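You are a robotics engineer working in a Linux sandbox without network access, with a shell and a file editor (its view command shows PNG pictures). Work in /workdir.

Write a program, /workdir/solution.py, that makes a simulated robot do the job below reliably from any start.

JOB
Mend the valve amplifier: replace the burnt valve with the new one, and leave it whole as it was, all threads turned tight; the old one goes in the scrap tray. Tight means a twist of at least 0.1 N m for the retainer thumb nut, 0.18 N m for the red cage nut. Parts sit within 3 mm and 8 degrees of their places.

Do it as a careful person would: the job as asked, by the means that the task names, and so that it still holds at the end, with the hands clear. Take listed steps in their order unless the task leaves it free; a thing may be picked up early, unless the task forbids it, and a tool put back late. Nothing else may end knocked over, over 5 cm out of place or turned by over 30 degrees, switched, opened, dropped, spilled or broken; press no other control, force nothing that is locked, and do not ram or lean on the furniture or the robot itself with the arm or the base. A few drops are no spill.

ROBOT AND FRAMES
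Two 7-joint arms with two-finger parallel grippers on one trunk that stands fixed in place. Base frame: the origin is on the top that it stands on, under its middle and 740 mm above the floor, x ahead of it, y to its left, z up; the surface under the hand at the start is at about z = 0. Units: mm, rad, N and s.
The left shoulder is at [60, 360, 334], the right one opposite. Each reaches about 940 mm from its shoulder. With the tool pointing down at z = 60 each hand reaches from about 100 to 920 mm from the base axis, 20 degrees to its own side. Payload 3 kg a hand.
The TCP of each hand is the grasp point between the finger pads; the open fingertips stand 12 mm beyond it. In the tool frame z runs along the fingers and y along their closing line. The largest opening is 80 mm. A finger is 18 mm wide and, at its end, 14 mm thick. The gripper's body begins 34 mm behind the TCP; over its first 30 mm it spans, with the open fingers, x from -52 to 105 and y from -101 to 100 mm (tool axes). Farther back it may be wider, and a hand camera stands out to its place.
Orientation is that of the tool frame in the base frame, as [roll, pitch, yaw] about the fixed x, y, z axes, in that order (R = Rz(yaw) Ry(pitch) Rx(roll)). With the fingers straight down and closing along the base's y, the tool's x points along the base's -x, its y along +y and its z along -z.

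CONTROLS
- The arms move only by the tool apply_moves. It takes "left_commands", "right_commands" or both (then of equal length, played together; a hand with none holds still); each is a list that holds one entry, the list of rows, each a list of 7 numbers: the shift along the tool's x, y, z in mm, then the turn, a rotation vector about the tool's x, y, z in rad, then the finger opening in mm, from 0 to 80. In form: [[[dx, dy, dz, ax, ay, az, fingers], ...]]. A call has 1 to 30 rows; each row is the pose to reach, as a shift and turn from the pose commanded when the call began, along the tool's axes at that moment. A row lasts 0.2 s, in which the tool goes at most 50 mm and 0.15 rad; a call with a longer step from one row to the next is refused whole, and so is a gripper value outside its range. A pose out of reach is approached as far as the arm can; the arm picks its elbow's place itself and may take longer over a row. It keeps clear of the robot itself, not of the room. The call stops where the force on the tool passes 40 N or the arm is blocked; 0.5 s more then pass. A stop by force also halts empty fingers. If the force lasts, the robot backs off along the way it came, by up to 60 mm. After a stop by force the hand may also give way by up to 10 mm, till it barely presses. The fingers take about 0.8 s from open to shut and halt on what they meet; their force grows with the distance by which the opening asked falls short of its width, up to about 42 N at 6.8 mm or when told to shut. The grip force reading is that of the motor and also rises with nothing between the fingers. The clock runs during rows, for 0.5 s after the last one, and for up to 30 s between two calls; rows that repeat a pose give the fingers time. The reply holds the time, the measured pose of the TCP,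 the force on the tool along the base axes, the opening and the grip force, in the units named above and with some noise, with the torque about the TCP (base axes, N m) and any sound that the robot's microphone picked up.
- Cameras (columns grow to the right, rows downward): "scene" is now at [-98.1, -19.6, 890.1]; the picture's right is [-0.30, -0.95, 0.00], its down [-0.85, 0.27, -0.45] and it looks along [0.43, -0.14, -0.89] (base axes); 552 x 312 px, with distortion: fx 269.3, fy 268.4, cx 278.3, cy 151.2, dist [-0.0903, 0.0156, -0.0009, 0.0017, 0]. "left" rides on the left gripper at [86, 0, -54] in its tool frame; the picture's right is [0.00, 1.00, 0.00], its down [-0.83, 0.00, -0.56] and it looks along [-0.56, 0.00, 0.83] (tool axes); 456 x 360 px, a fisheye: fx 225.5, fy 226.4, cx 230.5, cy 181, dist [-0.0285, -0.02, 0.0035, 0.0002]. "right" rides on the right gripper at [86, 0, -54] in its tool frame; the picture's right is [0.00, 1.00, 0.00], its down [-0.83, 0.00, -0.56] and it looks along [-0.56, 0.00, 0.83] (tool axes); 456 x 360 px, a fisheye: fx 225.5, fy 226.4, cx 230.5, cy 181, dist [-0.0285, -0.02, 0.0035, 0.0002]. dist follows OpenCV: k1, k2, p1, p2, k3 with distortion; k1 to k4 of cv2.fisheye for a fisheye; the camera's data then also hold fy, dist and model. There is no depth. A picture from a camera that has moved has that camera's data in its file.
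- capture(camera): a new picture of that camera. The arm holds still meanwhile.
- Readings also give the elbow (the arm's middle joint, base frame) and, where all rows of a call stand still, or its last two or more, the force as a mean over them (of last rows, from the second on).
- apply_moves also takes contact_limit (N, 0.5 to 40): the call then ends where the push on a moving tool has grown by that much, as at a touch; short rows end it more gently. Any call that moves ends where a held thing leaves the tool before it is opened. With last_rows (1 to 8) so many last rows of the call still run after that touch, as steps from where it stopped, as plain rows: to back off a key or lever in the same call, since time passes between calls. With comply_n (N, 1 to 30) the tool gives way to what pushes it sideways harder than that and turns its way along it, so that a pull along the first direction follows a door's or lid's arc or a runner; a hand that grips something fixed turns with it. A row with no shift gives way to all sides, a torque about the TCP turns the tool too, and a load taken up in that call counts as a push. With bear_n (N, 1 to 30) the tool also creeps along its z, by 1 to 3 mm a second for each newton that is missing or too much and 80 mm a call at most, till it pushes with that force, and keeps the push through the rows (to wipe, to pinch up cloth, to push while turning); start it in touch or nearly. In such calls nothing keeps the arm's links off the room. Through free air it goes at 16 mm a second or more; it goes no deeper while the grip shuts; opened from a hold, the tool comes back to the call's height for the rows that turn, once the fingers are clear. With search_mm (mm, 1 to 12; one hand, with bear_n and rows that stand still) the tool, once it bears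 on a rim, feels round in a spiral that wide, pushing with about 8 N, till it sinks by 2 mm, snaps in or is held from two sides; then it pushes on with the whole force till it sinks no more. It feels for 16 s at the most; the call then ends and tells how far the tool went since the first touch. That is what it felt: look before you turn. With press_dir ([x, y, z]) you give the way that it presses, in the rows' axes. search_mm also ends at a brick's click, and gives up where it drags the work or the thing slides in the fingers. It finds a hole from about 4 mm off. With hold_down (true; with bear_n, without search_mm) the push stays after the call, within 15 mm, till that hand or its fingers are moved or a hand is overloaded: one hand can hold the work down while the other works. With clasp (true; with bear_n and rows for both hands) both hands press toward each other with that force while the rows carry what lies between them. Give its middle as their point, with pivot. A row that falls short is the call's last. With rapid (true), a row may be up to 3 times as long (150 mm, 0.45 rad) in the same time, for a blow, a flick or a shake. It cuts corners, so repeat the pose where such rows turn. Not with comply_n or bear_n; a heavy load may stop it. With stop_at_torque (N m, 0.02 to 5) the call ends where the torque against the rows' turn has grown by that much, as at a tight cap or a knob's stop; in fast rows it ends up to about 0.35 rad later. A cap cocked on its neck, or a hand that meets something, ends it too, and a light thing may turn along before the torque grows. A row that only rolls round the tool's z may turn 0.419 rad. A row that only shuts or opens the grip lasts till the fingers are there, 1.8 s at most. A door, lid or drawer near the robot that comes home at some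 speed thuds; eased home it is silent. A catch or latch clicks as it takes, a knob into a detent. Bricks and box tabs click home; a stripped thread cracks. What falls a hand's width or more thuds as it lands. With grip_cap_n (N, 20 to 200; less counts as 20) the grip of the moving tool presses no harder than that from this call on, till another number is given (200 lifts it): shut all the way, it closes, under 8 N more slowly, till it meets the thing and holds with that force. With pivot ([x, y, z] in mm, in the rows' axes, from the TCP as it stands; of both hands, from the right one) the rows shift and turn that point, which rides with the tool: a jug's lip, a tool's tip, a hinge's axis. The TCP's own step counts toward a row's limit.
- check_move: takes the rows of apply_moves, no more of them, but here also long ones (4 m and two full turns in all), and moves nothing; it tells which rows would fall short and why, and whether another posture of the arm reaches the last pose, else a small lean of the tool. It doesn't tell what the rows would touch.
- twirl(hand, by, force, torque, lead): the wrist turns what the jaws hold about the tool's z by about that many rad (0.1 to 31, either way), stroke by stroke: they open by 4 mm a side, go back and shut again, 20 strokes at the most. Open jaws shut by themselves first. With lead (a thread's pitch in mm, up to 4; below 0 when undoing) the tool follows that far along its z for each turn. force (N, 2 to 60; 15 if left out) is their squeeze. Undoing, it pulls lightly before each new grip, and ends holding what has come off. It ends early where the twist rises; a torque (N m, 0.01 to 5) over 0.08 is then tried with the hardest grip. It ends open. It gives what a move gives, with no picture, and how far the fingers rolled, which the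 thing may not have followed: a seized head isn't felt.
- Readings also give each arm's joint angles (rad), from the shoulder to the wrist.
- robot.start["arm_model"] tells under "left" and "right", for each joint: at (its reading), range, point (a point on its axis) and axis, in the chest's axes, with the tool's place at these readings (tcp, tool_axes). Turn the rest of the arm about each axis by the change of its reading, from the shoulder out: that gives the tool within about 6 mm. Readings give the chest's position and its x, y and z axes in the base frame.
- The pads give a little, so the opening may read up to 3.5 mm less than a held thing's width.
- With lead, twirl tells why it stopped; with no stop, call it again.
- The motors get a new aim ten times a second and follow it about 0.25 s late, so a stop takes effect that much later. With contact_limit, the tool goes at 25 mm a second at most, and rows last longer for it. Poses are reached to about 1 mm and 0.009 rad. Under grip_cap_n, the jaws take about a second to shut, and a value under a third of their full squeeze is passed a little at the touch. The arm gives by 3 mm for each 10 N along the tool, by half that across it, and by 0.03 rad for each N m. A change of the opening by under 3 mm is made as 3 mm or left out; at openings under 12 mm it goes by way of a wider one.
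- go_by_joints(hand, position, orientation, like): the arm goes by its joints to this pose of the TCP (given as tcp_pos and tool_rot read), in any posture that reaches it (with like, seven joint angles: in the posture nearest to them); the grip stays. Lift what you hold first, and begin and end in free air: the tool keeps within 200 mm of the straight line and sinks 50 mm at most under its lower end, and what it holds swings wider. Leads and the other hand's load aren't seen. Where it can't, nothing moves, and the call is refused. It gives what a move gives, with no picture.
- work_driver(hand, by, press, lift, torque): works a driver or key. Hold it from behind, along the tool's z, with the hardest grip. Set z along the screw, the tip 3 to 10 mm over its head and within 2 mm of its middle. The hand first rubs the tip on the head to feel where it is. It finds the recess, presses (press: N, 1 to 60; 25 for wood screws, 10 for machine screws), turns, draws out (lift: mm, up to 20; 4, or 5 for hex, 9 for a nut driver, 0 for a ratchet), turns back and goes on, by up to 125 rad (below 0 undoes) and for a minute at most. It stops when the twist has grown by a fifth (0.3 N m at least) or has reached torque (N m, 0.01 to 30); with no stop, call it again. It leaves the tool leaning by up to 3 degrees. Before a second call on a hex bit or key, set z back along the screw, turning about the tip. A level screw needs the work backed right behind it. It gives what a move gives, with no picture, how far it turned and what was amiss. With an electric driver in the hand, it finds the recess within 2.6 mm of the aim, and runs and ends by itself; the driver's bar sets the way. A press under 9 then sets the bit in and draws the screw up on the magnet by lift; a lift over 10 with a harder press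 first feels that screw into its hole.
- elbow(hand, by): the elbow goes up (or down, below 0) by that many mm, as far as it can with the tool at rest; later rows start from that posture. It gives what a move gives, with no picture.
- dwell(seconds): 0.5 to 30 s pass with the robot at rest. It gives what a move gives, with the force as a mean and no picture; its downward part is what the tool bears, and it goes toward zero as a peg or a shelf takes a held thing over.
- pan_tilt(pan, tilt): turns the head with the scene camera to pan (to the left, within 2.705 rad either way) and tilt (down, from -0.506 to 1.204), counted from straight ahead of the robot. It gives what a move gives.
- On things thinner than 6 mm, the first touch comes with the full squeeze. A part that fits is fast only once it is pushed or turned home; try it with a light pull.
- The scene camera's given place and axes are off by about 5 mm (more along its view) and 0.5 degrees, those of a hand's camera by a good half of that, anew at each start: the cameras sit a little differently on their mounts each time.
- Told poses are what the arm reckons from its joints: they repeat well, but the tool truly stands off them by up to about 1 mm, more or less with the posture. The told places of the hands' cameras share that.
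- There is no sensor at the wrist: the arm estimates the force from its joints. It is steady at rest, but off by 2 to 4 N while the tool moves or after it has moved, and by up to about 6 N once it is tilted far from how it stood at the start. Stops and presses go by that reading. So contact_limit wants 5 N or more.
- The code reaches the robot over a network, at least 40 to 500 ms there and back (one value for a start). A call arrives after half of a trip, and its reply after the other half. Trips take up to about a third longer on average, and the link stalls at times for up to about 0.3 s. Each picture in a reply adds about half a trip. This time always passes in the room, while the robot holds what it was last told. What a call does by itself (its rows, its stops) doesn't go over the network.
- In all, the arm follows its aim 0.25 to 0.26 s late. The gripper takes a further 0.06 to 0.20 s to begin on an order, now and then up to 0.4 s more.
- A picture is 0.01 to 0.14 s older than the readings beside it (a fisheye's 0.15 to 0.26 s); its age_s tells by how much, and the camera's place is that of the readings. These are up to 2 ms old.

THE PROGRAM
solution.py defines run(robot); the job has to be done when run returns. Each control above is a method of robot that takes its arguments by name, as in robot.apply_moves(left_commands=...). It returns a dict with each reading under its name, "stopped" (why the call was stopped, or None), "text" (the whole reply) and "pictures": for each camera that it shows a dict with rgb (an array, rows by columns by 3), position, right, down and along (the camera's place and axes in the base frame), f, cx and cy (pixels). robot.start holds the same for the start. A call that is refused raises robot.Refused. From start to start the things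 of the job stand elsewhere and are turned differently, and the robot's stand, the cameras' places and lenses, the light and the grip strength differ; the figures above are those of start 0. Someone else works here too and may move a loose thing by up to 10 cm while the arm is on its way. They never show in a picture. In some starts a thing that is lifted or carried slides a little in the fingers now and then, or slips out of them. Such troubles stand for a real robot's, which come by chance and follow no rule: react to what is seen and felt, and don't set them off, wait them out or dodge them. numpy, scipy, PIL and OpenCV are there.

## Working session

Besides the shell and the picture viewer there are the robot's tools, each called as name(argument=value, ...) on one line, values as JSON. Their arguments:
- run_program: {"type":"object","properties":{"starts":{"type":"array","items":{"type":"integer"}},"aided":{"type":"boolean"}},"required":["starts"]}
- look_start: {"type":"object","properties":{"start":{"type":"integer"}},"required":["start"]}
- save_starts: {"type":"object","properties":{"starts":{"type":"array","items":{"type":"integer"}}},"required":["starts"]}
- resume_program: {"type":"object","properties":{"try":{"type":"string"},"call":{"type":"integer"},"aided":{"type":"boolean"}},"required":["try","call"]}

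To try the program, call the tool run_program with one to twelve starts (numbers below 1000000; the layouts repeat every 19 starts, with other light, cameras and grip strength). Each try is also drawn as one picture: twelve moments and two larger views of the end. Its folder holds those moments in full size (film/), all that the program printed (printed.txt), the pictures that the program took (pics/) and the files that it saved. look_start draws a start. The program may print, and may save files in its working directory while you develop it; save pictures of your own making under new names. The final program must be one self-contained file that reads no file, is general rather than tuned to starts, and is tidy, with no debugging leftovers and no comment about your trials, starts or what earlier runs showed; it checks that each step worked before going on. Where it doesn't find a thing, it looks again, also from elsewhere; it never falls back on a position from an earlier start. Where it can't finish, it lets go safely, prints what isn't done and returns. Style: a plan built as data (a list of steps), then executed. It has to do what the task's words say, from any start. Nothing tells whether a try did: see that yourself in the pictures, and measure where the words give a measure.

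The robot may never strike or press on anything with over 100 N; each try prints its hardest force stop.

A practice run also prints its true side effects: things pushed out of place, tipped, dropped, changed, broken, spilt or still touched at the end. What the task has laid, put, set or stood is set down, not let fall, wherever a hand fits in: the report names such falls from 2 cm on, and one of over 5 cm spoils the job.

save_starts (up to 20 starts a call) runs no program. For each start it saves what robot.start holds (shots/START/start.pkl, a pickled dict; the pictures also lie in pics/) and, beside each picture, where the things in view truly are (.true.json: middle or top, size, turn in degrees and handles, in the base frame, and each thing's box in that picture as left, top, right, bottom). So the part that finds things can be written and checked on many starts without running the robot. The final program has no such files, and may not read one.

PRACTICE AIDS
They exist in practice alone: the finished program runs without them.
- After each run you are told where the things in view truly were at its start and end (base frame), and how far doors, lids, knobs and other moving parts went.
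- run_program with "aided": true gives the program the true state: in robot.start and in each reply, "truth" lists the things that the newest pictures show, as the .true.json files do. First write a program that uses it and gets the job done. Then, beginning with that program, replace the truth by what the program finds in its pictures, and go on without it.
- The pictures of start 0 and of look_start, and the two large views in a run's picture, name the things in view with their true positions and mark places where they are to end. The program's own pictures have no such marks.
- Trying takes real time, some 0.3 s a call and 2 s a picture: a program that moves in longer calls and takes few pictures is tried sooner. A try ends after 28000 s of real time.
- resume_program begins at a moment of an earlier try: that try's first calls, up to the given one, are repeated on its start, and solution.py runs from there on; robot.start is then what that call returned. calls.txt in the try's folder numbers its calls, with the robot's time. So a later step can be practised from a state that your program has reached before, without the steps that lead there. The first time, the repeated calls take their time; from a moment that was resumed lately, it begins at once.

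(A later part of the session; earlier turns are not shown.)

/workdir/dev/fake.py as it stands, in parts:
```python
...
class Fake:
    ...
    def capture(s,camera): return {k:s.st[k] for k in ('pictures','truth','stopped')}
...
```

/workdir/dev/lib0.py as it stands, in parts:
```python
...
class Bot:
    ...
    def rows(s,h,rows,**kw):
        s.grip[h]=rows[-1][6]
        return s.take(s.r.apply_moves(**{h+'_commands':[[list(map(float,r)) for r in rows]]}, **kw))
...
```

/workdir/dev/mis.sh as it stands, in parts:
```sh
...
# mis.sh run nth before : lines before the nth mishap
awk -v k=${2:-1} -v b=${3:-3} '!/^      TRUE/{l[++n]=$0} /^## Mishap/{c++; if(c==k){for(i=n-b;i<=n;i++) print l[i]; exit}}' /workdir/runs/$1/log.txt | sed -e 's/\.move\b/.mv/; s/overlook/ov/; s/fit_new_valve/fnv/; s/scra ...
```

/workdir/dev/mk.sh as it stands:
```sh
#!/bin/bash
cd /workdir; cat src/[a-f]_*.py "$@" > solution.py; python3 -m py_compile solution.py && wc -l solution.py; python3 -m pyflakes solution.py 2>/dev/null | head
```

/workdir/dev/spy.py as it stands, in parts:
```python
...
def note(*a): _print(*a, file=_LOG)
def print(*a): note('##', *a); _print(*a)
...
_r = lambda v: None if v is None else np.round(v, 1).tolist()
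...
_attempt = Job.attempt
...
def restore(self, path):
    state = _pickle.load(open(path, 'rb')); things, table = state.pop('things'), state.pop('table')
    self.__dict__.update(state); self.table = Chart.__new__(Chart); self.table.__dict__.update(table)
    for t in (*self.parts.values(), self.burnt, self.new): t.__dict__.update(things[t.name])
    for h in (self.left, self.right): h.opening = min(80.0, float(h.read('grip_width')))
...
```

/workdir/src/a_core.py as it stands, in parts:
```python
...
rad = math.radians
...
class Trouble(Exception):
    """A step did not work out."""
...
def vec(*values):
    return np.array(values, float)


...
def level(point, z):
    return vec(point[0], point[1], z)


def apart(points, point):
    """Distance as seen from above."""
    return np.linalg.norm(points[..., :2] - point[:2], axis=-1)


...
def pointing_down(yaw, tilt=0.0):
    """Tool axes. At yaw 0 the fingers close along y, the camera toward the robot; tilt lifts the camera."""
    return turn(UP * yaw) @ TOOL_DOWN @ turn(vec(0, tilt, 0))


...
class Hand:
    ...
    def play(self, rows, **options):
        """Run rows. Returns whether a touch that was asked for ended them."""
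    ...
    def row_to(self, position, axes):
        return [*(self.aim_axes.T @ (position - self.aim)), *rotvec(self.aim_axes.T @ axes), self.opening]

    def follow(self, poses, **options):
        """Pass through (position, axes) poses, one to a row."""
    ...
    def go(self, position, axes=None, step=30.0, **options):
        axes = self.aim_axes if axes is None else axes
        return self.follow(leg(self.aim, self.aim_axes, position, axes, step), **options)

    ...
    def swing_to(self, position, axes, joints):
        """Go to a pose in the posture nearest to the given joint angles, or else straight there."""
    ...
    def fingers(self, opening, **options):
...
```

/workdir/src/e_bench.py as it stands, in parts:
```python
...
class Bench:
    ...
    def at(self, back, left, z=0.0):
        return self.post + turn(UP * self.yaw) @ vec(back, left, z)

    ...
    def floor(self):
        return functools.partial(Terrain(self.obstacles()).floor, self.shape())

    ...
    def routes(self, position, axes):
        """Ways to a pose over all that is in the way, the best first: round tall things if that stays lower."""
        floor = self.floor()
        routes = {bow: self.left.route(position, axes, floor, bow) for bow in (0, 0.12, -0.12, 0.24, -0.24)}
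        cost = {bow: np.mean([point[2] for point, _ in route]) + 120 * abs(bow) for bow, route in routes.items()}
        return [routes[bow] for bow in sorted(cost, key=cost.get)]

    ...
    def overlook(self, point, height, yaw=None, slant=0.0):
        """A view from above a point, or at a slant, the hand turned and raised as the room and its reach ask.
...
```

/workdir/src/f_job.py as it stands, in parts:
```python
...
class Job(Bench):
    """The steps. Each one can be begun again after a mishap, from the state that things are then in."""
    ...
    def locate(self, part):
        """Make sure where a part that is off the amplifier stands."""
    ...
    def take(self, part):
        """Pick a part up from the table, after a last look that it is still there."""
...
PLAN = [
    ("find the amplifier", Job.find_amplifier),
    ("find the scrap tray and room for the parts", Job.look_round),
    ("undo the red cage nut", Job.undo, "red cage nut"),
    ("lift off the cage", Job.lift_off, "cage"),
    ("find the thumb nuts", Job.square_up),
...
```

```bash
cd /workdir; sed -n 290,560p src/f_job.py; cat dev/spy.py; cat dev/x6.py; cat dev/x4.py
```

```text
        position = self.approach(valve.frame(), pinch)
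        hand.settle(hand.aim, hand.aim_axes)
        hand.feel(position)
        hand.fingers(pinch.bite * pinch.diameter - 3.5, grip_cap_n=20)
        hand.feel(position + shift + UP, step=4, limit=12)
        valve.lying = valve.lying[0] + level(hand.pos - position, 0), valve.lying[1]
        self.release(pinch.gap, 30)

    def pick_up(self, valve):
        """Take a lying valve by its glass from the side, and change to a grip from its top."""
        for _ in range(4):
            obstacles = self.locate_valve(valve)
            grips = valve_grips(valve, obstacles, (55, 50, 60, 65), (0,), 2.5)
            grip = next(filter(self.reach_test(valve.frame()), grips), None)
            if grip:
                break
            self.draw_out(valve, obstacles)
        else:
            raise Trouble(f"the {valve.name} does not come into the open")
        self.close_on(valve, self.approach(valve.frame(), grip), GLASS, 30)
        self.side_grip = grip
        self.lift(valve, 30)
        self.move(self.MEETING + vec(0, 150, 60), pointing_down(rad(-90)))
        square = SideGrip(grip.along, grip.side, 0, 0, grip.short).pose(self.MEETING + vec(0, 90, 0), self.UPRIGHT)
        self.left.swing_to(*square, self.GIVER_JOINTS[grip.side])
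        self.right.fingers(52)
        self.right.swing_to(self.MEETING + vec(0, -60, BASE_GRIP), self.HOLDER_AXES, self.HOLDER_JOINTS)
        self.left.settle(*SideGrip(grip.along, grip.side, grip.pitch, 0, grip.short).pose(self.MEETING, self.UPRIGHT))
        self.hold_base()
        self.left.fingers(44)
        self.side_grip = None
        self.left.back_off(40, step=15)
        self.point_down()
        self.take_from_top(rad(-180))

    def point_down(self):
        """From a level pose at the meeting place, draw the left hand back and turn its fingers down."""
        self.left.go(level(self.MEETING + vec(0, 90, 0), self.left.aim[2]))
        self.left.swing_to(*self.ABOVE_MEETING)

    def hold_base(self):
        self.right.settle(self.MEETING + vec(0, -32, BASE_GRIP), self.HOLDER_AXES)
        self.right.feel(self.MEETING + vec(0, -4, BASE_GRIP), step=4)
        if not self.right.grip(BASE, 30):
            raise Trouble("the right hand misses the valve's base")

    def take_from_top(self, yaw):
        """The left hand takes the upright valve from the right one, which then draws back."""
        position = self.MEETING + UP * TOP_GRIP
        self.left.opening = 42
        self.left.travel(position + UP * 34, pointing_down(yaw), position[2] + 50)
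        self.close_on(self.load, position, GLASS)
        self.right.fingers(52)
        self.right.back_off(45, step=15)

    def change_grip(self, mark, wanted):
        """Take the valve anew, so that its mark, counted from the left hand's yaw, comes to the wanted heading."""
        hand, facing = self.left, rad(90)       # away from the right hand
        hand.roll_to(wrap(facing - mark, np.mean(hand.yaw_range(self.MEETING))))
        self.hold_base()
        hand.fingers(42)
        hand.back_off(34, step=12)
        self.take_from_top(facing - wanted)

    def turn_mark(self):
        """Bring the mark into the camera's view, and from there to where it will face the amplifier's front."""
        hand, in_view = self.left, math.pi
        for _ in range(4):
            mark = find_mark(self.view(), hand.pos - UP * TOP_GRIP)
            mark = in_view + TURN / 3 if mark is None else mark - hand.yaw
            if abs(wrap(mark - in_view)) < rad(56):
                return self.change_grip(mark, math.pi - self.SOCKET_YAW)
            self.change_grip(mark, in_view)
        raise Trouble("the valve's mark is not found")

    def rest_right(self):
        if self.right.pos[1] > -300:
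            self.right.go(level(self.MEETING + vec(0, -130, 0), self.right.aim[2]))
            self.right.swing_to(*self.RIGHT_REST)

    def lay_down(self, valve, floor):
        """Lay a valve that is held from its top: slanted far over, pins first."""
        hand, slant, obstacles, poses = self.left, rad(54), self.obstacles(), []
        for yaw in np.radians(np.arange(-30, 121, 10)):
            position = (floor + (TOP_GRIP * math.sin(slant) - 38) * heading(yaw)
                        + (TOP_GRIP * math.cos(slant) + 7) * UP)
            axes = pointing_down(yaw, slant)
            room = (min(30, clearance(position, axes, 44, obstacles[obstacles[:, 2] > 35]))
                    + 3 * min(3, clearance(position, axes, 44, obstacles)))
            poses.append((room - abs(yaw - rad(45)), yaw, position, axes))
        for _, yaw, position, axes in sorted(poses, key=lambda pose: -pose[0]):
            if self.way_to(position, axes):
                break
        else:
            raise Trouble(f"the arm cannot lay the {valve.name} down")
        self.move(position + UP * 45, axes)
        hand.feel(position - UP * 5, limit=6)
        if hand.pos[2] > position[2] + 14:
            raise Trouble(f"the {valve.name} meets something on its way down")
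        valve.lying = level(floor, 15), yaw
        self.release(44, 35)

    def pull_out(self, valve, twist=0.0):
        self.left.opening = 42
        self.move(self.at(0, SOCKET, 175), pointing_down(self.yaw + self.SOCKET_YAW + twist))
        valve.fitted = not valve.lying      # one that fell over the socket is felt for here only once
        self.close_on(valve, self.at(0, SOCKET, SOCKET_GRIP), GLASS)
        valve.fitted = False
        self.lift(valve, 35)

    def plug_in(self, valve, twist=0.0):
        hand, goal = self.left, self.at(0, SOCKET, SOCKET_GRIP)
        for more in (0, rad(9), rad(-9)):
            self.lower_onto(goal + UP * 4, pointing_down(self.yaw + self.SOCKET_YAW + twist + more), 10)
            if self.is_down(goal):
                hand.play([[0] * 7] * 8, bear_n=30)
                if "snap" in hand.reply["text"] or hand.pos[2] < goal[2] + 0.5:
                    valve.fitted, valve.lying = True, None
                    return self.release(42, 55)
            hand.go(goal + UP * 40, step=8)
        raise Trouble(f"the {valve.name} does not go into the socket")

    def skew_in_socket(self):
        """How far the mark of the valve in the socket is turned from the amplifier's front."""
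        for back, swing in ((-5, 0), (-30, 0), (0, -25), (0, 25)):
            if self.move_to_first([(self.at(back, SOCKET, 190), pointing_down(self.yaw + rad(swing)))]):
                mark = find_mark(self.view(), self.at(0, SOCKET, SOCKET_GRIP - TOP_GRIP))
                if mark is not None:
                    return wrap(mark - self.yaw - math.pi)
        raise Trouble("the mark of the valve in the socket is not seen")

    def scrap_burnt_valve(self):
        valve = self.burnt
        if valve.fitted:
            self.pull_out(valve)
        elif apart(valve.lying[0], self.tray) > 35:
            self.pick_up(valve)
            self.rest_right()
        if self.load:
            self.locate_tray()
            self.lay_down(valve, self.tray)
            self.locate_tray()
        self.locate_valve(valve)
        if apart(valve.lying[0], self.tray) > 35:
            raise Trouble("the burnt valve lies beside the tray")

    def fit_new_valve(self):
        valve = self.new
        if not valve.fitted:
            self.pick_up(valve)
            self.turn_mark()
            self.rest_right()
            self.plug_in(valve)
        for _ in range(3):
            skew = 0.0 if valve.lying else self.skew_in_socket()
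            if abs(skew) < rad(5.5) and not valve.lying:
                return
            self.pull_out(valve, skew / 2)
            self.plug_in(valve, -skew / 2)
        raise Trouble("the new valve does not sit straight")

    # ---- mishaps

    def lay_flat(self, hand, valve, grip):
        """Lay a valve that is held from the side back where it lay."""
        position, axes = grip.pose(*valve.frame())
        hand.travel(position + UP * 40, axes, 340)
        hand.feel(position - UP * 2)
        hand.fingers(grip.gap)
        hand.back_off(40)

    def note_fall(self, thing):
        """A thing has left the fingers: it is first looked for right below them."""
        fell = self.left.pos
        if isinstance(thing, Part):
            over_seat = apart(fell, self.at(0, thing.seat)) < 8
            thing.lying = level(fell, thing.seated + thing.top if over_seat else thing.height), self.left.yaw
            thing.astray = True
        else:
            thing.lying = level(fell, thing.height), self.left.yaw
            thing.fitted = apart(fell, self.at(0, SOCKET)) < 8 and fell[2] < SOCKET_GRIP + 25

    def free_hands(self):
        """Set down what is held, or note where it fell, and draw back."""
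        left, right, load = self.left, self.right, self.load
        if load and not (left.carried_width or right.carried_width):
            self.note_fall(load)
        if not left.carried_width:
            left.fingers(min(80, left.read("grip_width") + 12))
            left.back_off(30, step=10)
        if not right.carried_width and right.pos[1] > -300:
            right.fingers(52)
            self.rest_right()
        if left.axes[2, 2] > -0.55 and left.pos[2] > 350:
            self.point_down()
        if isinstance(load, Part) and left.carried_width:
            self.park(load)
        elif left.carried_width and self.side_grip:
            self.lay_flat(left, load, self.side_grip)
        elif left.carried_width and load:
            self.lay_down(load, self.free_spots((150, 470, 0), (85, 32))[0][0])
        elif right.carried_width:
            left.travel(self.MEETING + vec(0, 200, 130), pointing_down(0), self.MEETING[2] + 130)
            right.swing_to(*self.RIGHT_REST)
            self.lay_flat(right, load, SideGrip(BASE_GRIP, -1, 0, 0, 4))
            right.travel(*self.RIGHT_REST[:2], 400)
        elif left.carried_width:
            self.release(left.read("grip_width") + 12, 30)
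        self.load = self.side_grip = None

    def draw_back(self):
        self.left.go(level(self.left.aim, max(self.left.aim[2], 330)))

    def attempt(self, step, *names):
        """Do a step, and after a mishap do it again. Returns whether it was done."""
        for self.mishaps in range(4):
            try:
                step(self, *names)
                return True
            except (Trouble, self.robot.Refused) as mishap:
                print(f"Mishap: {mishap}.")
            for _ in range(2):
                try:
                    self.free_hands()
                    break
                except (Trouble, self.robot.Refused) as mishap:
                    print(f"Mishap while freeing the hands: {mishap}.")
            else:
                break
        return False


PLAN = [
    ("find the amplifier", Job.find_amplifier),
    ("find the scrap tray and room for the parts", Job.look_round),
    ("undo the red cage nut", Job.undo, "red cage nut"),
    ("lift off the cage", Job.lift_off, "cage"),
    ("find the thumb nuts", Job.square_up),
    ("undo the outer thumb nut", Job.undo, "outer thumb nut"),
    ("undo the inner thumb nut", Job.undo, "inner thumb nut"),
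    ("lift off the retainer", Job.lift_off, "retainer"),
    ("lay the burnt valve in the scrap tray", Job.scrap_burnt_valve),
    ("plug in the new valve", Job.fit_new_valve),
    ("put the retainer back", Job.put_back, "retainer"),
    ("tighten the outer thumb nut", Job.do_up, "outer thumb nut"),
    ("tighten the inner thumb nut", Job.do_up, "inner thumb nut"),
    ("find the thumb nuts again", Job.square_up),
    ("put the cage back", Job.put_back, "cage"),
    ("tighten the red cage nut", Job.do_up, "red cage nut"),
    ("take the hands clear", Job.draw_back),
]


def run(robot):
    job = Job(robot)
    for number, (_, step, *names) in enumerate(PLAN):
        if not job.attempt(step, *names):
            job.attempt(Job.draw_back)
            print("Not done: " + "; ".join(title for title, *_ in PLAN[number:-1]) + ".")
            return
    print("The amplifier is mended.")


# ---- development only
_SEEN = set()
import re as _re, os as _os, pickle as _pickle, time as _time, sys as _sys, traceback as _tb
_run, _print, _JOB, _TRUTH = run, print, [None], {}
_LOG = open('log.txt', 'w', buffering=1)
def note(*a): _print(*a, file=_LOG)
def print(*a): note('##', *a); _print(*a)
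def _where():
    f, names = _sys._getframe(2), []
    while f:
        n = f.f_code.co_name
        if f.f_code.co_filename == _run.__code__.co_filename and n not in ("_keep_state", "play", 'follow', 'run', 'attempt', 'view', 'picture', 'call', '<genexpr>', '<lambda>', 'go'): names.append(n)
        f = f.f_back
    return '.'.join(names[::-1])
def _tell(things):
    return [(t['name'].replace('retainer thumb ', '').replace('valve ', ''), [round(c, 1) for c in t['centre']], round(t['yaw']), t['tilt']) for t in things or [] if 'yaw' in t and 'centre' in t and t['name'] in ('valve cage', 'new valve', 'burnt valve', 'red cage nut', 'retainer thumb nut', 'valve retainer', 'valve holding block', 'valve amplifier', 'leaflet')]
class Spy:
    def __init__(s, robot): s.r, s.start, s.Refused, s.n, s.t = robot, robot.start, robot.Refused, 0, 0
    def __getattr__(s, name):
        def call(**kw):
            w = _where(); s.n += 1
            try: r = getattr(s.r, name)(**kw)
            except s.Refused as e: note(s.n, w, name, 'REFUSED', e); raise
            if name == 'capture':
                pic = r['pictures'][kw['camera']]; J = _JOB[0]
                for t in r.get('truth') or []: _TRUTH[t['name']] = t
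                _pickle.dump({'pic': pic, 'truth': r.get('truth'), 'mount': J.mount, 'where': w, 'post': J.post, 'yaw': J.yaw, 'tcp': J.left.pos, 'axes': J.left.axes}, open('c%04d.pkl' % s.n, 'wb'))
                note(s.n, w, 'PIC', kw['camera'], np.round(pic['position']).tolist()); note('      TRUE', _tell(r.get('truth')))
            elif name == 'check_move':
                if 'short' in r['text']: note(s.n, w, 'CHECK', r['text'][:160])
            else:
                h = 'right' if 'right_commands' in kw or kw.get('hand') == 'right' else 'left'
                ax = Rotation.from_euler('xyz', r[h + '_tool_rot']).as_matrix(); sw, yw = swing_and_yaw(ax)
                opt = {k: v for k, v in kw.items() if 'commands' not in k and k not in ('position', 'orientation', 'like', 'hand')}
                note(s.n, 't%.0f' % r['t'], w, h[0].upper(), r[h + '_tcp_pos'], 'yaw %.0f tilt %.0f' % (math.degrees(yw), math.degrees(np.linalg.norm(sw))), 'F', r[h + '_force'], 'Tz', r[h + '_wrist_torque'][2], 'w', r[h + '_grip_width'], r[h + '_grasp_force'], opt or '', ('STOP ' + r['stopped'][:110]) if r['stopped'] else '', ('HEARD ' + str(r['heard'])) if r.get('heard') else '')
                extra = [l for l in r['text'].splitlines() if l.strip() and not _re.match(r'^(t|left_[a-z_ ]+|right_[a-z_ ]+|chest [a-z]+|head pan, tilt): ', l)]
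                key = _re.sub(r'[-0-9.]+', '#', ' '.join(extra))[:120]
                if key not in _SEEN: _SEEN.add(key); note('      TEXT', ' | '.join(extra)[:400])
            return r
        return call
def _watch(owner, name, show):
    inner = getattr(owner, name) if owner else globals()[name]
    def outer(*a, **k):
        out = inner(*a, **k); note('   >', name, show(out, *a)); return out
    setattr(owner, name, outer) if owner else globals().__setitem__(name, outer)
_r = lambda v: None if v is None else np.round(v, 1).tolist()
_watch(None, 'calibrate', lambda o, *a: (_r(o[0][:3]), _r(np.degrees(o[0][3:]) * 10), _r(o[1])))
_watch(None, 'find_loose', lambda o, t, v, ar, reach, *a: (t.name, reach, round(o.score, 2), _r(o.position), round(math.degrees(o.yaw)), 'aspect', [a is o.aspect for a in t.aspects].index(True), 'ground', _r(o.ground)))
_watch(Cover, 'sightings', lambda o, s, *a: (s.name, [(_r(p), _r(math.degrees(y))) for p, y in o]))
_watch(Nut, 'sightings', lambda o, s, *a: (s.name, [_r(p) for p, _ in o]))
_watch(None, 'find_tray', lambda o, *a: o and _r(o[0]))
_watch(None, 'find_mark', lambda o, *a: None if o is None else round(math.degrees(o)))
_watch(Hand, 'twirl', lambda o, *a: o)
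_watch(Job, 'approach', lambda _, s, f, o: (o.along, o.side, round(math.degrees(o.pitch)), round(math.degrees(o.lean)), round(o.short, 1), round(math.degrees(o.spin))))
_watch(Job, 'square_up', lambda o, s: (_r(s.post), _r(math.degrees(s.yaw))))
_watch(Nut, 'shows_collar', lambda o, *a: o)
_watch(Job, 'skew_in_socket', lambda o, *a: round(math.degrees(o), 1))
_attempt = Job.attempt
def _keep_state(self, step, *names):
    ok = _attempt(self, step, *names)
    state = {k: v for k, v in self.__dict__.items() if k in ('mount', 'post', 'yaw', 'tray', 'tray_rim', 'leaflets', 'room')}
    state['table'] = self.table and self.table.__dict__
    state['things'] = {t.name: {k: v for k, v in t.__dict__.items() if k in ('lying', 'astray', 'undone', 'fitted')} for t in (*self.parts.values(), self.burnt, self.new)}
    _pickle.dump(state, open('s%04d.pkl' % self.robot.n, 'wb')); note('STEP', self.robot.n, step.__name__, *names, ok)
    return ok
Job.attempt = _keep_state
def restore(self, path):
    state = _pickle.load(open(path, 'rb')); things, table = state.pop('things'), state.pop('table')
    self.__dict__.update(state); self.table = Chart.__new__(Chart); self.table.__dict__.update(table)
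    for t in (*self.parts.values(), self.burnt, self.new): t.__dict__.update(things[t.name])
    for h in (self.left, self.right): h.opening = min(80.0, float(h.read('grip_width')))
def run(robot):
    init = Job.__init__
    def keep(self, r): init(self, r); _JOB[0] = self
    Job.__init__ = keep
    if 'prepare' in globals(): prepare()
    t0 = _time.time()
    try: _run(Spy(robot))
    except Exception: note(_tb.format_exc()); _print('CRASH', _tb.format_exc()[-300:])
    note('real', round(_time.time() - t0))
def resume(self):
    restore(self,'/workdir/runs/024_start37/s0284.pkl'); self.right.swing_to(*self.RIGHT_REST)
PLAN[:]=[('resume',resume),PLAN[9]]
import random
_ALL=[]
def _truth_now(self):
    r=self.robot.capture(camera='left'); return r.get('truth') or []
def drops(self):
    rng=random.Random(int(self.post[0]*1000+self.post[1]*77))
    hand=self.left
    for name,tname in (('retainer','valve retainer'),('outer thumb nut','retainer thumb nut'),('inner thumb nut','retainer thumb nut'),('red cage nut','red cage nut')):
        part=self.parts[name]
        for k in range(3):
            try:
                self.take(part)
                goal=self.at(0,part.seat,part.seated); axes=pointing_down(self.yaw-rad(90))
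                route=self.routes(level(goal,max(goal[2]+22,self.floor()(goal,axes))),axes)[0]
                n=rng.randint(4,len(route)-3)
                rows=[hand.row_to(*p) for p in route[:n+2]][:30]
                for r in rows[-3:]: r[6]=part.size[1]+14
                hand.carried_width=None; hand.play(rows); self.load=None
                fell=hand.pos; hand.back_off(30)
                others=[o.lying[0] for o in self.parts.values() if o is not part and o.lying]
                part.lying=None
                self.overlook(fell,380); T=[t for t in _truth_now(self) if t['name']==tname and all(apart(vec(*t['centre']),o)>6 for o in others)]
                if not T: note('DROP',name,'from',_r(fell-self.post),'unseen'); break
                t=T[0]; c=vec(*t['centre'])
                note('DROP',name,'from',_r(route[n-1][0]-self.post),'to',_r(c-self.post),'tilt',t['tilt'],'yaw',t['yaw'])
                part.lying=level(c,c[2]+part.height/2),rad(t['yaw'])
                if t['tilt']<5 and c[2]<9.5 and apart(c,self.tray)>90: continue
                self.overlook(c,c[2]+130); self.overlook(c+vec(-60,0,0),c[2]+170); self.overlook(c+vec(0,70,0),c[2]+170)
                break
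            except Trouble as e:
                note('DROP failed',name,e); self.free_hands(); break
PLAN[8:-1]=[('drops',drops)]
```

```bash
cd /workdir; dev/mk.sh; awk 'length>120' solution.py | wc -l
```

```text
1814 solution.py
2
```

run_program(starts=[42,49,51])

```text
start 42: the program ran to its end; ended at 1315 s after 690 calls; force stops 0; side effects: none; picture: runs/027_start42/film.png
truly, at the start (base frame, mm): valve cage middle [304.0, -38.0, 107.0], turned -90.0 degrees; new valve middle [213.0, -113.0, 15.0], turned -80.0 degrees; red cage nut middle [304.0, -38.0, 170.0], turned -90.0 degrees; burnt valve middle [304.0, -103.0, 96.0], turned -90.0 degrees; scrap top [359.0, 206.0, 4.0], turned -100.0 degrees; leaflet middle [590.0, 3.0, 133.0], turned -87.0 degrees; red bar magnet middle [421.0, -383.0, 13.0], turned -90.0 degrees; valve holding block middle [316.0, -245.0, 11.0], turned -90.0 degrees; brass base plate middle [348.0, -435.0, 31.0], turned -90.0 degrees
truly, at the end (base frame, mm): valve cage middle [303.0, -36.0, 107.0], turned -91.0 degrees; new valve middle [302.0, -102.0, 96.0], turned -91.0 degrees; red cage nut middle [303.0, -37.0, 170.0], turned -44.0 degrees; burnt valve middle [355.0, 203.0, 19.0], turned -23.0 degrees; scrap top [359.0, 206.0, 4.0], turned -100.0 degrees; valve amplifier middle [347.0, -39.0, 87.0], turned -91.0 degrees; valve amplifier tone knob middle [252.0, -33.0, 32.0], turned to 0.0 degrees (shut 0.0, open 300.0); valve amplifier volume knob middle [253.0, 24.0, 32.0], turned to 0.0 degrees (shut 0.0, open 300.0); leaflet middle [590.0, 3.0, 133.0], turned -87.0 degrees; valve holding block middle [316.0, -245.0, 11.0], turned -90.0 degrees; scrap tray middle [359.0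, 206.0, 15.0], turned -100.0 degrees; pickup cover middle [248.0, -435.0, 25.0], turned -90.0 degrees; brass base plate middle [348.0, -435.0, 31.0], turned -90.0 degrees; blue bar magnet middle [421.0, -487.0, 13.0], turned -90.0 degrees; cover board middle [331.0, -435.0, 8.0], turned -90.0 degrees; leaflet middle [620.0, -660.0, 133.0], turned -90.0 degrees
truly, parts that move: valve amplifier tone knob turns from 0 (shut) to 300 (open) degrees: 0 at the start, 0 to 0 on the way, 0 at the end; valve amplifier volume knob turns from 0 (shut) to 300 (open) degrees: 0 at the start, 0 to 0 on the way, 0 at the end
Mishap: the left hand lost what it held.
Mishap: the retainer is no longer where it stood.
The amplifier is mended.

start 49: the program ran to its end; ended at 1312 s after 671 calls; force stops 0; side effects: none; picture: runs/027_start49/film.png
truly, at the start (base frame, mm): valve cage middle [254.0, -38.0, 107.0], turned -90.0 degrees; new valve middle [339.0, -276.0, 15.0], turned 12.0 degrees; red cage nut middle [254.0, -38.0, 170.0], turned -90.0 degrees; burnt valve middle [254.0, -103.0, 96.0], turned -90.0 degrees; scrap top [306.0, 231.0, 4.0], turned -82.0 degrees; leaflet middle [549.0, 27.0, 133.0], turned -86.0 degrees; leaflet middle [570.0, -660.0, 133.0], turned -90.0 degrees; red bar magnet middle [371.0, -383.0, 13.0], turned -90.0 degrees; blue bar magnet middle [371.0, -487.0, 13.0], turned -90.0 degrees; brass base plate middle [298.0, -435.0, 31.0], turned -90.0 degrees; cover board middle [281.0, -435.0, 8.0], turned -90.0 degrees; valve amplifier middle [299.0, -40.0, 87.0], turned -90.0 degrees; valve holding block middle [273.0, -260.0, 11.0], turned -112.0 degrees; scrap tray middle [306.0, 231.0, 15.0], turned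 -82.0 degrees
truly, at the end (base frame, mm): valve cage middle [252.0, -38.0, 107.0], turned -90.0 degrees; red cage nut middle [253.0, -37.0, 170.0], turned -10.0 degrees; burnt valve middle [301.0, 221.0, 19.0], turned -10.0 degrees; scrap top [306.0, 231.0, 4.0], turned -82.0 degrees; valve amplifier middle [297.0, -40.0, 87.0], turned -90.0 degrees; valve amplifier tone knob middle [202.0, -34.0, 32.0], turned to 0.0 degrees (shut 0.0, open 300.0); valve amplifier volume knob middle [203.0, 23.0, 32.0], turned to 0.0 degrees (shut 0.0, open 300.0); leaflet middle [549.0, 27.0, 133.0], turned -86.0 degrees; valve holding block middle [273.0, -260.0, 11.0], turned -112.0 degrees; blue bar magnet middle [371.0, -487.0, 13.0], turned -90.0 degrees; leaflet middle [570.0, -660.0, 133.0], turned -90.0 degrees; brass base plate middle [298.0, -435.0, 31.0], turned -90.0 degrees; pickup cover middle [198.0, -435.0, 25.0], turned -90.0 degrees; scrap tray middle [306.0, 231.0, 15.0], turned -82.0 degrees; cover board middle [281.0, -435.0, 8.0], turned -90.0 degrees; red bar magnet middle [371.0, -383.0, 13.0], turned -90.0 degrees
truly, parts that move: valve amplifier tone knob turns from 0 (shut) to 300 (open) degrees: 0 at the start, 0 to 0 on the way, 0 at the end; valve amplifier volume knob turns from 0 (shut) to 300 (open) degrees: 0 at the start, 0 to 0 on the way, 0 at the end
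The amplifier is mended.

start 51: the program ran to its end; ended at 1379 s after 680 calls; force stops 0; side effects: none; picture: runs/027_start51/film.png
truly, at the start (base frame, mm): valve cage middle [254.0, 112.0, 107.0], turned -90.0 degrees; new valve middle [143.0, 58.0, 15.0], turned -84.0 degrees; red cage nut middle [254.0, 112.0, 170.0], turned -90.0 degrees; scrap top [323.0, 374.0, 4.0], turned -128.0 degrees; leaflet middle [552.0, 223.0, 133.0], turned -91.0 degrees; scrap tray middle [323.0, 374.0, 15.0], turned -128.0 degrees; valve amplifier middle [298.0, 110.0, 87.0], turned -90.0 degrees
truly, at the end (base frame, mm): valve cage middle [254.0, 113.0, 107.0], turned -90.0 degrees; red cage nut middle [253.0, 113.0, 170.0], turned -33.0 degrees; burnt valve middle [326.0, 367.0, 19.0], turned 20.0 degrees; scrap top [323.0, 374.0, 4.0], turned -128.0 degrees; valve amplifier middle [298.0, 110.0, 87.0], turned -90.0 degrees; valve amplifier tone knob middle [203.0, 116.0, 32.0], turned to 0.0 degrees (shut 0.0, open 300.0); valve amplifier volume knob middle [203.0, 173.0, 32.0], turned to 0.0 degrees (shut 0.0, open 300.0); valve holding block middle [167.0, 3.0, 11.0], turned -114.0 degrees; leaflet middle [552.0, 223.0, 133.0], turned -91.0 degrees; black coil middle [306.0, -725.0, 15.0], turned -90.0 degrees; cream coil middle [364.0, -725.0, 15.0], turned -90.0 degrees; pole piece board middle [286.0, -725.0, 9.0], turned -90.0 degrees; scrap tray middle [323.0, 374.0, 15.0], turned -128.0 degrees; leaflet middle [570.0, -510.0, 133.0], turned -90.0 degrees
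truly, parts that move: valve amplifier tone knob turns from 0 (shut) to 300 (open) degrees: 0 at the start, 0 to 0 on the way, 0 at the end; valve amplifier volume knob turns from 0 (shut) to 300 (open) degrees: 0 at the start, 0 to 0 on the way, 0 at the end
The amplifier is mended.
```

```bash
cd /workdir; ls runs/027_start42 | head; cp solution.py dev/clean_027.py; awk 'length>120 {print FILENAME": "FNR": "length}' src/*
```

```text
calls.txt
film
film.png
pics
printed.txt
solution.py
src/d_things.py: 233: 121
src/e_bench.py: 262: 122
```

View /workdir/runs/027_start42/film.png

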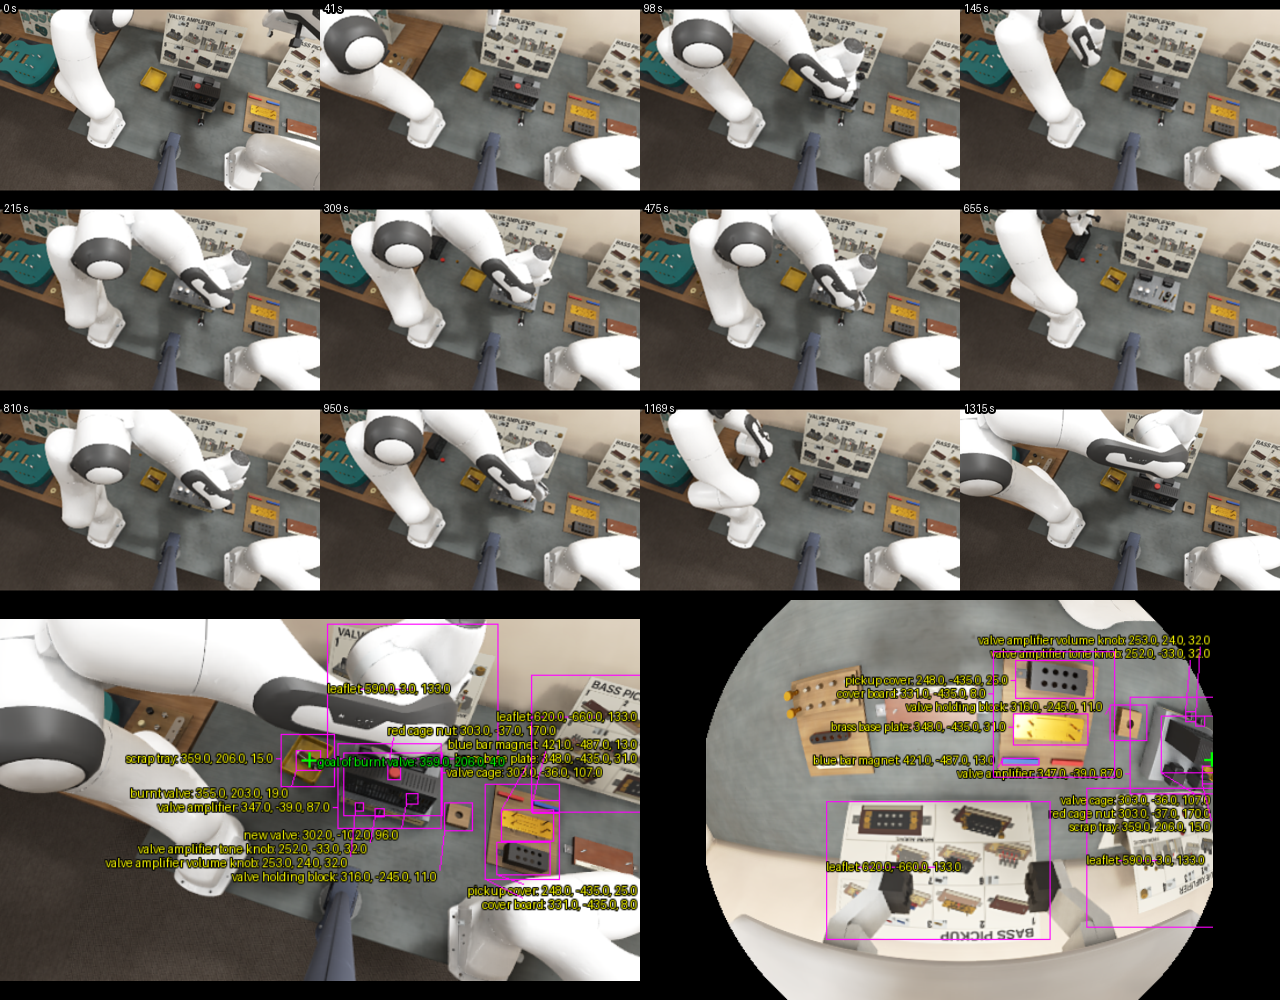

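```bash
cd /workdir; grep -H -B3 "lost what it held" runs/*/log.txt | grep -E "held thing|lost" | grep -v "## " | cut -c1-260 | sed 's/runs\///; s/\/log.txt//' ; echo; grep -c "lost what it held" runs/*/log.txt | grep -v ":0"; ls runs | wc -l; cat dev/mis.sh; grep STEP runs/024_start26/log.txt
```

```text
013_start0-61 t151 undo.park.move.travel L [444.0, 322.9, 56.0] yaw -90 tilt 0 F [0.1, 1.9, 0.4] Tz 0.17 w 5.2 0.2  STOP stopped in row 25 (left hand): the held thing left the tool; the commanded pose is now the measured one 
014_start0-356 t769 put_back.lower_onto.move.travel L [632.9, 324.3, 196.4] yaw -90 tilt 0 F [0.7, 2.5, -0.2] Tz -0.06 w 10.8 0.1  STOP stopped in row 6 (left hand): the held thing left the tool; the commanded pose is now the measured one HEARD th
014_start0-      TEXT left joints allow a turn about the tool's z of: [2.269, -3.665] | heard: thud | stopped in row 6 (left hand): the held thing left the tool; the commanded pose is now the measured one
014_start0-369 t790 put_back.lower_onto.move.travel L [633.9, 325.6, 147.2] yaw -83 tilt 0 F [0.5, 1.4, -0.5] Tz -0.03 w 17.1 0.1  STOP stopped in row 4 (left hand): the held thing left the tool; the commanded pose is now the measured one 
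014_start0-      TEXT left joints allow a turn about the tool's z of: [2.967, -4.014] | stopped in row 4 (left hand): the held thing left the tool; the commanded pose is now the measured one
014_start3-376 t802 put_back.lower_onto.move.travel L [360.8, -66.9, 316.0] yaw -58 tilt 1 F [1.8, -0.1, -0.5] Tz -0.22 w 23.1 0.1  STOP stopped in row 29 (left hand): the held thing left the tool; the commanded pose is now the measured one HEARD 
014_start3-      TEXT left joints allow a turn about the tool's z of: [3.491, -2.094] | heard: thud | stopped in row 29 (left hand): the held thing left the tool; the commanded pose is now the measured one
017_start25-77 t147 undo.park.move L [430.2, 364.0, 63.0] yaw -89 tilt 0 F [0.1, -0.8, -0.7] Tz 0.18 w 5.9 0.0  STOP stopped in row 20 (left hand): the held thing left the tool; the commanded pose is now the measured one 
017_start25-      TEXT left joints allow a turn about the tool's z of: [2.967, -4.538] | stopped in row 20 (left hand): the held thing left the tool; the commanded pose is now the measured one
018_start25-102 t165 lift_off.lift L [303.8, -36.7, 184.9] yaw -90 tilt 0 F [-0.1, 0.5, -0.9] Tz 0.17 w 19.7 0.2  STOP stopped in row 8 (left hand): the held thing left the tool; the commanded pose is now the measured one 
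018_start25-      TEXT left joints allow a turn about the tool's z of: [2.967, -2.618] | stopped in row 8 (left hand): the held thing left the tool; the commanded pose is now the measured one
018_start27-87 t142 undo.park.move_to_first L [408.9, 486.6, 63.2] yaw -75 tilt 0 F [0.5, 0.8, 1.2] Tz -0.04 w 0.0 34.6  STOP stopped in row 18 (left hand): the held thing left the tool; the commanded pose is now the measured one 
018_start27-      TEXT left joints allow a turn about the tool's z of: [2.793, -4.538] | stopped in row 18 (left hand): the held thing left the tool; the commanded pose is now the measured one
020_start27-528 t836 put_back.take.lift L [573.2, 447.5, 38.0] yaw -90 tilt 0 F [0.4, -1.6, -0.9] Tz 0.0 w 0.0 34.4  STOP stopped in row 5 (left hand): the held thing left the tool; the commanded pose is now the measured one 
022_start26-462 t849 do_up.start_thread.lower_onto.move L [368.0, 226.7, 66.2] yaw -64 tilt 0 F [0.4, -0.8, 0.7] Tz -0.01 w 0.0 27.8  STOP stopped in row 7 (left hand): the held thing left the tool; the commanded pose is now the measured one 
022_start28-234 t428 undo.park.move_to_first L [506.7, 395.5, 78.9] yaw -91 tilt 0 F [0.5, -0.1, 1.1] Tz 0.11 w 0.0 30.6  STOP stopped in row 17 (left hand): the held thing left the tool; the commanded pose is now the measured one 
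022_start28-      TEXT left joints allow a turn about the tool's z of: [2.793, -4.538] | stopped in row 17 (left hand): the held thing left the tool; the commanded pose is now the measured one
022_start28-425 t736 put_back.take.lift L [585.4, 396.0, 35.8] yaw -91 tilt 0 F [0.6, -0.9, 0.2] Tz -0.02 w 0.0 26.5  STOP stopped in row 5 (left hand): the held thing left the tool; the commanded pose is now the measured one 
022_start28-546 t986 do_up.start_thread.lower_onto.move L [508.7, 393.0, 82.2] yaw -90 tilt 0 F [-1.6, 0.1, 1.1] Tz 0.01 w 0.0 30.8  STOP stopped in row 3 (left hand): the held thing left the tool; the commanded pose is now the measured one 
022_start28-569 t1012 do_up.start_thread.lower_onto.move L [500.4, 373.3, 72.3] yaw -88 tilt 0 F [0.2, -1.5, 0.0] Tz -0.05 w 0.0 30.8  STOP stopped in row 4 (left hand): the held thing left the tool; the commanded pose is now the measured one 

runs/013_start0/log.txt:1
runs/014_start0/log.txt:2
runs/014_start3/log.txt:1
runs/017_start23/log.txt:1
runs/017_start25/log.txt:2
runs/017_start26/log.txt:1
runs/017_start30/log.txt:1
runs/017_start37/log.txt:1
runs/018_start21/log.txt:1
runs/018_start23/log.txt:2
runs/018_start25/log.txt:2
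runs/018_start27/log.txt:1
runs/018_start30/log.txt:2
runs/018_start32/log.txt:2
runs/018_start37/log.txt:2
runs/020_start27/log.txt:1
runs/022_start26/log.txt:1
runs/022_start28/log.txt:4
94
#!/bin/bash
# mis.sh run nth before : lines before the nth mishap
awk -v k=${2:-1} -v b=${3:-3} '!/^      TRUE/{l[++n]=$0} /^## Mishap/{c++; if(c==k){for(i=n-b;i<=n;i++) print l[i]; exit}}' /workdir/runs/$1/log.txt | sed -e 's/\.move\b/.mv/; s/overlook/ov/; s/fit_new_valve/fnv/; s/scrap_burnt_valve/sbv/; s/locate_valve/lv/; s/STOP stopped in /STOP /; s/(left hand): //; s/; the commanded pose.*//; s/(the readings.*//; s/{.contact_limit.: \([0-9]*\)}/CL\1/; s/{.grip_cap_n.: \([0-9]*\)}/cap\1/; s/{.stop_at_torque.: 0.75}//; s/, / /g; s/ tilt 0 / /' | cut -c1-${4:-200}
STEP 22 find_amplifier True
STEP 32 look_round True
STEP 80 undo red cage nut True
STEP 96 lift_off cage True
STEP 99 square_up True
STEP 149 undo outer thumb nut True
STEP 241 undo inner thumb nut True
STEP 257 lift_off retainer True
STEP 286 scrap_burnt_valve True
STEP 458 fit_new_valve True
STEP 483 put_back retainer True
STEP 543 do_up outer thumb nut True
STEP 639 do_up inner thumb nut True
STEP 642 square_up True
STEP 667 put_back cage True
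STEP 736 do_up red cage nut True
STEP 737 draw_back True
```

```bash
cd /workdir; cat > dev/x7.py <<'EOF'
import random
TN={'retainer':'valve retainer','outer thumb nut':'retainer thumb nut','inner thumb nut':'retainer thumb nut','red cage nut':'red cage nut','cage':'valve cage'}
def truth_of(self,part):
    r=self.robot.capture(camera='left')
    others=[o.lying[0] for o in self.parts.values() if o is not part and o.lying and o.size==part.size]
    T=[t for t in r.get('truth') or [] if t['name']==TN[part.name] and all(apart(vec(*t['centre']),o)>6 for o in others)]
    return [(_r(t['centre']),t['tilt'],round(t['yaw'])) for t in T]
def let_fall(self,rows,part):
    hand=self.left
    for r in rows[-3:]: r[6]=part.size[1]+14
    hand.carried_width=None; hand.play(rows); hand.fingers(0)
    raise Trouble('TEST drop')
def tip_drop(self,name,tilt,height):
    part=self.parts[name]; hand=self.left
    self.locate(part)
    if part.name in _DONE: return
    self.take(part); _DONE.add(part.name)
    axes=pointing_down(hand.yaw,rad(tilt))
    hand.go(level(hand.aim,height),axes)
    let_fall(self,[[0,0,0,0,0,0,0.] for _ in range(3)],part)
def way_drop(self,name,share):
    part=self.parts[name]; hand=self.left
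    self.locate(part)
    if part.name in _DONE: return
    self.take(part); _DONE.add(part.name)
    goal=self.at(0,part.seat,part.seated); axes=pointing_down(self.yaw-rad(90))
    route=self.routes(level(goal,max(goal[2]+22,self.floor()(goal,axes))),axes)[0]
    n=max(1,int(share*(len(route)-3)))
    route=route[:n+3]
    if len(route)>30: hand.follow(route[:-20]); route=route[-20:]
    let_fall(self,[hand.row_to(*p) for p in route],part)
_DONE=set(); _DEAD=set()
def trial(self,kind,name,*args):
    if name in _DEAD or not self.parts[name].lying: return
    _DONE.clear(); n0=self.robot.n
    note('TRIAL',kind.__name__,name,args)
    ok=_attempt(self,kind,name,*args)
    part=self.parts[name]
    if ok and part.lying: self.overlook(part.lying[0],260)
    print('RESULT',kind.__name__,name,args,ok,'calls',n0,self.robot.n,'believed',part.lying and _r(part.lying[0]),'true',truth_of(self,part))
    if not ok: _DEAD.add(name)
def resume(self,path):
    restore(self,path); self.right.swing_to(*self.RIGHT_REST)
EOF
cat > dev/x7a.py <<'EOF'
PLAN[:]=[('resume',resume,'/workdir/runs/024_start26/s0257.pkl'),
 ('t',trial,tip_drop,'outer thumb nut',50,40),
 ('t',trial,tip_drop,'red cage nut',50,40),
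 ('t',trial,tip_drop,'inner thumb nut',50,90),
 ('t',trial,tip_drop,'retainer',50,90),
 ('t',trial,tip_drop,'red cage nut',50,90),
 ('t',trial,tip_drop,'outer thumb nut',35,120),
 ('end',Job.draw_back)]
EOF
dev/mk.sh dev/spy.py dev/x7.py dev/x7a.py
```

```text
1947 solution.py
```

resume_program(try="024_start26", call=257, aided=true)

```text
start 26: the program ran to its end; ended at 1152 s after 398 calls; force stops 1, the hardest at 40 N; side effects: none; picture: runs/028_start26/film.png
truly, at the start (base frame, mm): valve cage middle [254.0, -38.0, 107.0], turned -90.0 degrees; new valve middle [414.0, -234.0, 15.0], turned 7.0 degrees; red cage nut middle [254.0, -38.0, 170.0], turned -90.0 degrees; scrap top [232.0, 230.0, 4.0], turned -91.0 degrees; leaflet middle [561.0, 2.0, 133.0], turned -93.0 degrees; red bar magnet middle [371.0, -383.0, 13.0], turned -90.0 degrees; blue bar magnet middle [371.0, -487.0, 13.0], turned -90.0 degrees; brass base plate middle [298.0, -435.0, 31.0], turned -90.0 degrees; valve holding block middle [353.0, -245.0, 11.0], turned -99.0 degrees; cover board middle [281.0, -435.0, 8.0], turned -90.0 degrees; valve amplifier middle [299.0, -40.0, 87.0], turned -90.0 degrees
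truly, at the end (base frame, mm): 
truly, parts that move: valve amplifier tone knob turns from 0 (shut) to 300 (open) degrees: 0 at the start, 0 to 0 on the way, 0 at the end; valve amplifier volume knob turns from 0 (shut) to 300 (open) degrees: 0 at the start, 0 to 0 on the way, 0 at the end
Mishap: TEST drop.
RESULT tip_drop outer thumb nut (50, 40) True calls 1 35 believed [398.8, 361.8, 13.5] true [([397.0, 362.0, 7.0], 0, 158)]
Mishap: stopped in row 7 (left hand): the force on the tool passed its limit at 40 N (the readings are from after the stop); the commanded pose is now the measured one.
RESULT tip_drop red cage nut (50, 40) True calls 36 140 believed [385.5, 405.6, 17.3] true [([385.0, 406.0, 9.0], 0, -105)]
Mishap: TEST drop.
Mishap: there is no room for the fingers at the inner thumb nut.
Mishap: there is no room for the fingers at the inner thumb nut.
Mishap: there is no room for the fingers at the inner thumb nut.
RESULT tip_drop inner thumb nut (50, 90) False calls 141 201 believed [455.4, 391.1, 13.5] true [([455.0, 391.0, 7.0], 180, 41)]
Mishap: TEST drop.
RESULT tip_drop retainer (50, 90) True calls 202 261 believed [519.5, 375.9, 3.0] true []
Mishap: TEST drop.
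Mishap: there is no room for the fingers at the red cage nut.
Mishap: there is no room for the fingers at the red cage nut.
Mishap: there is no room for the fingers at the red cage nut.
RESULT tip_drop red cage nut (50, 90) False calls 262 347 believed [243.6, 306.2, 17.3] true []
Mishap: TEST drop.
Mishap: there is no room for the fingers at the outer thumb nut.
Mishap: there is no room for the fingers at the outer thumb nut.
Mishap: there is no room for the fingers at the outer thumb nut.
RESULT tip_drop outer thumb nut (35, 120) False calls 348 396 believed [405.0, 413.8, 13.5] true []
The amplifier is mended.
```

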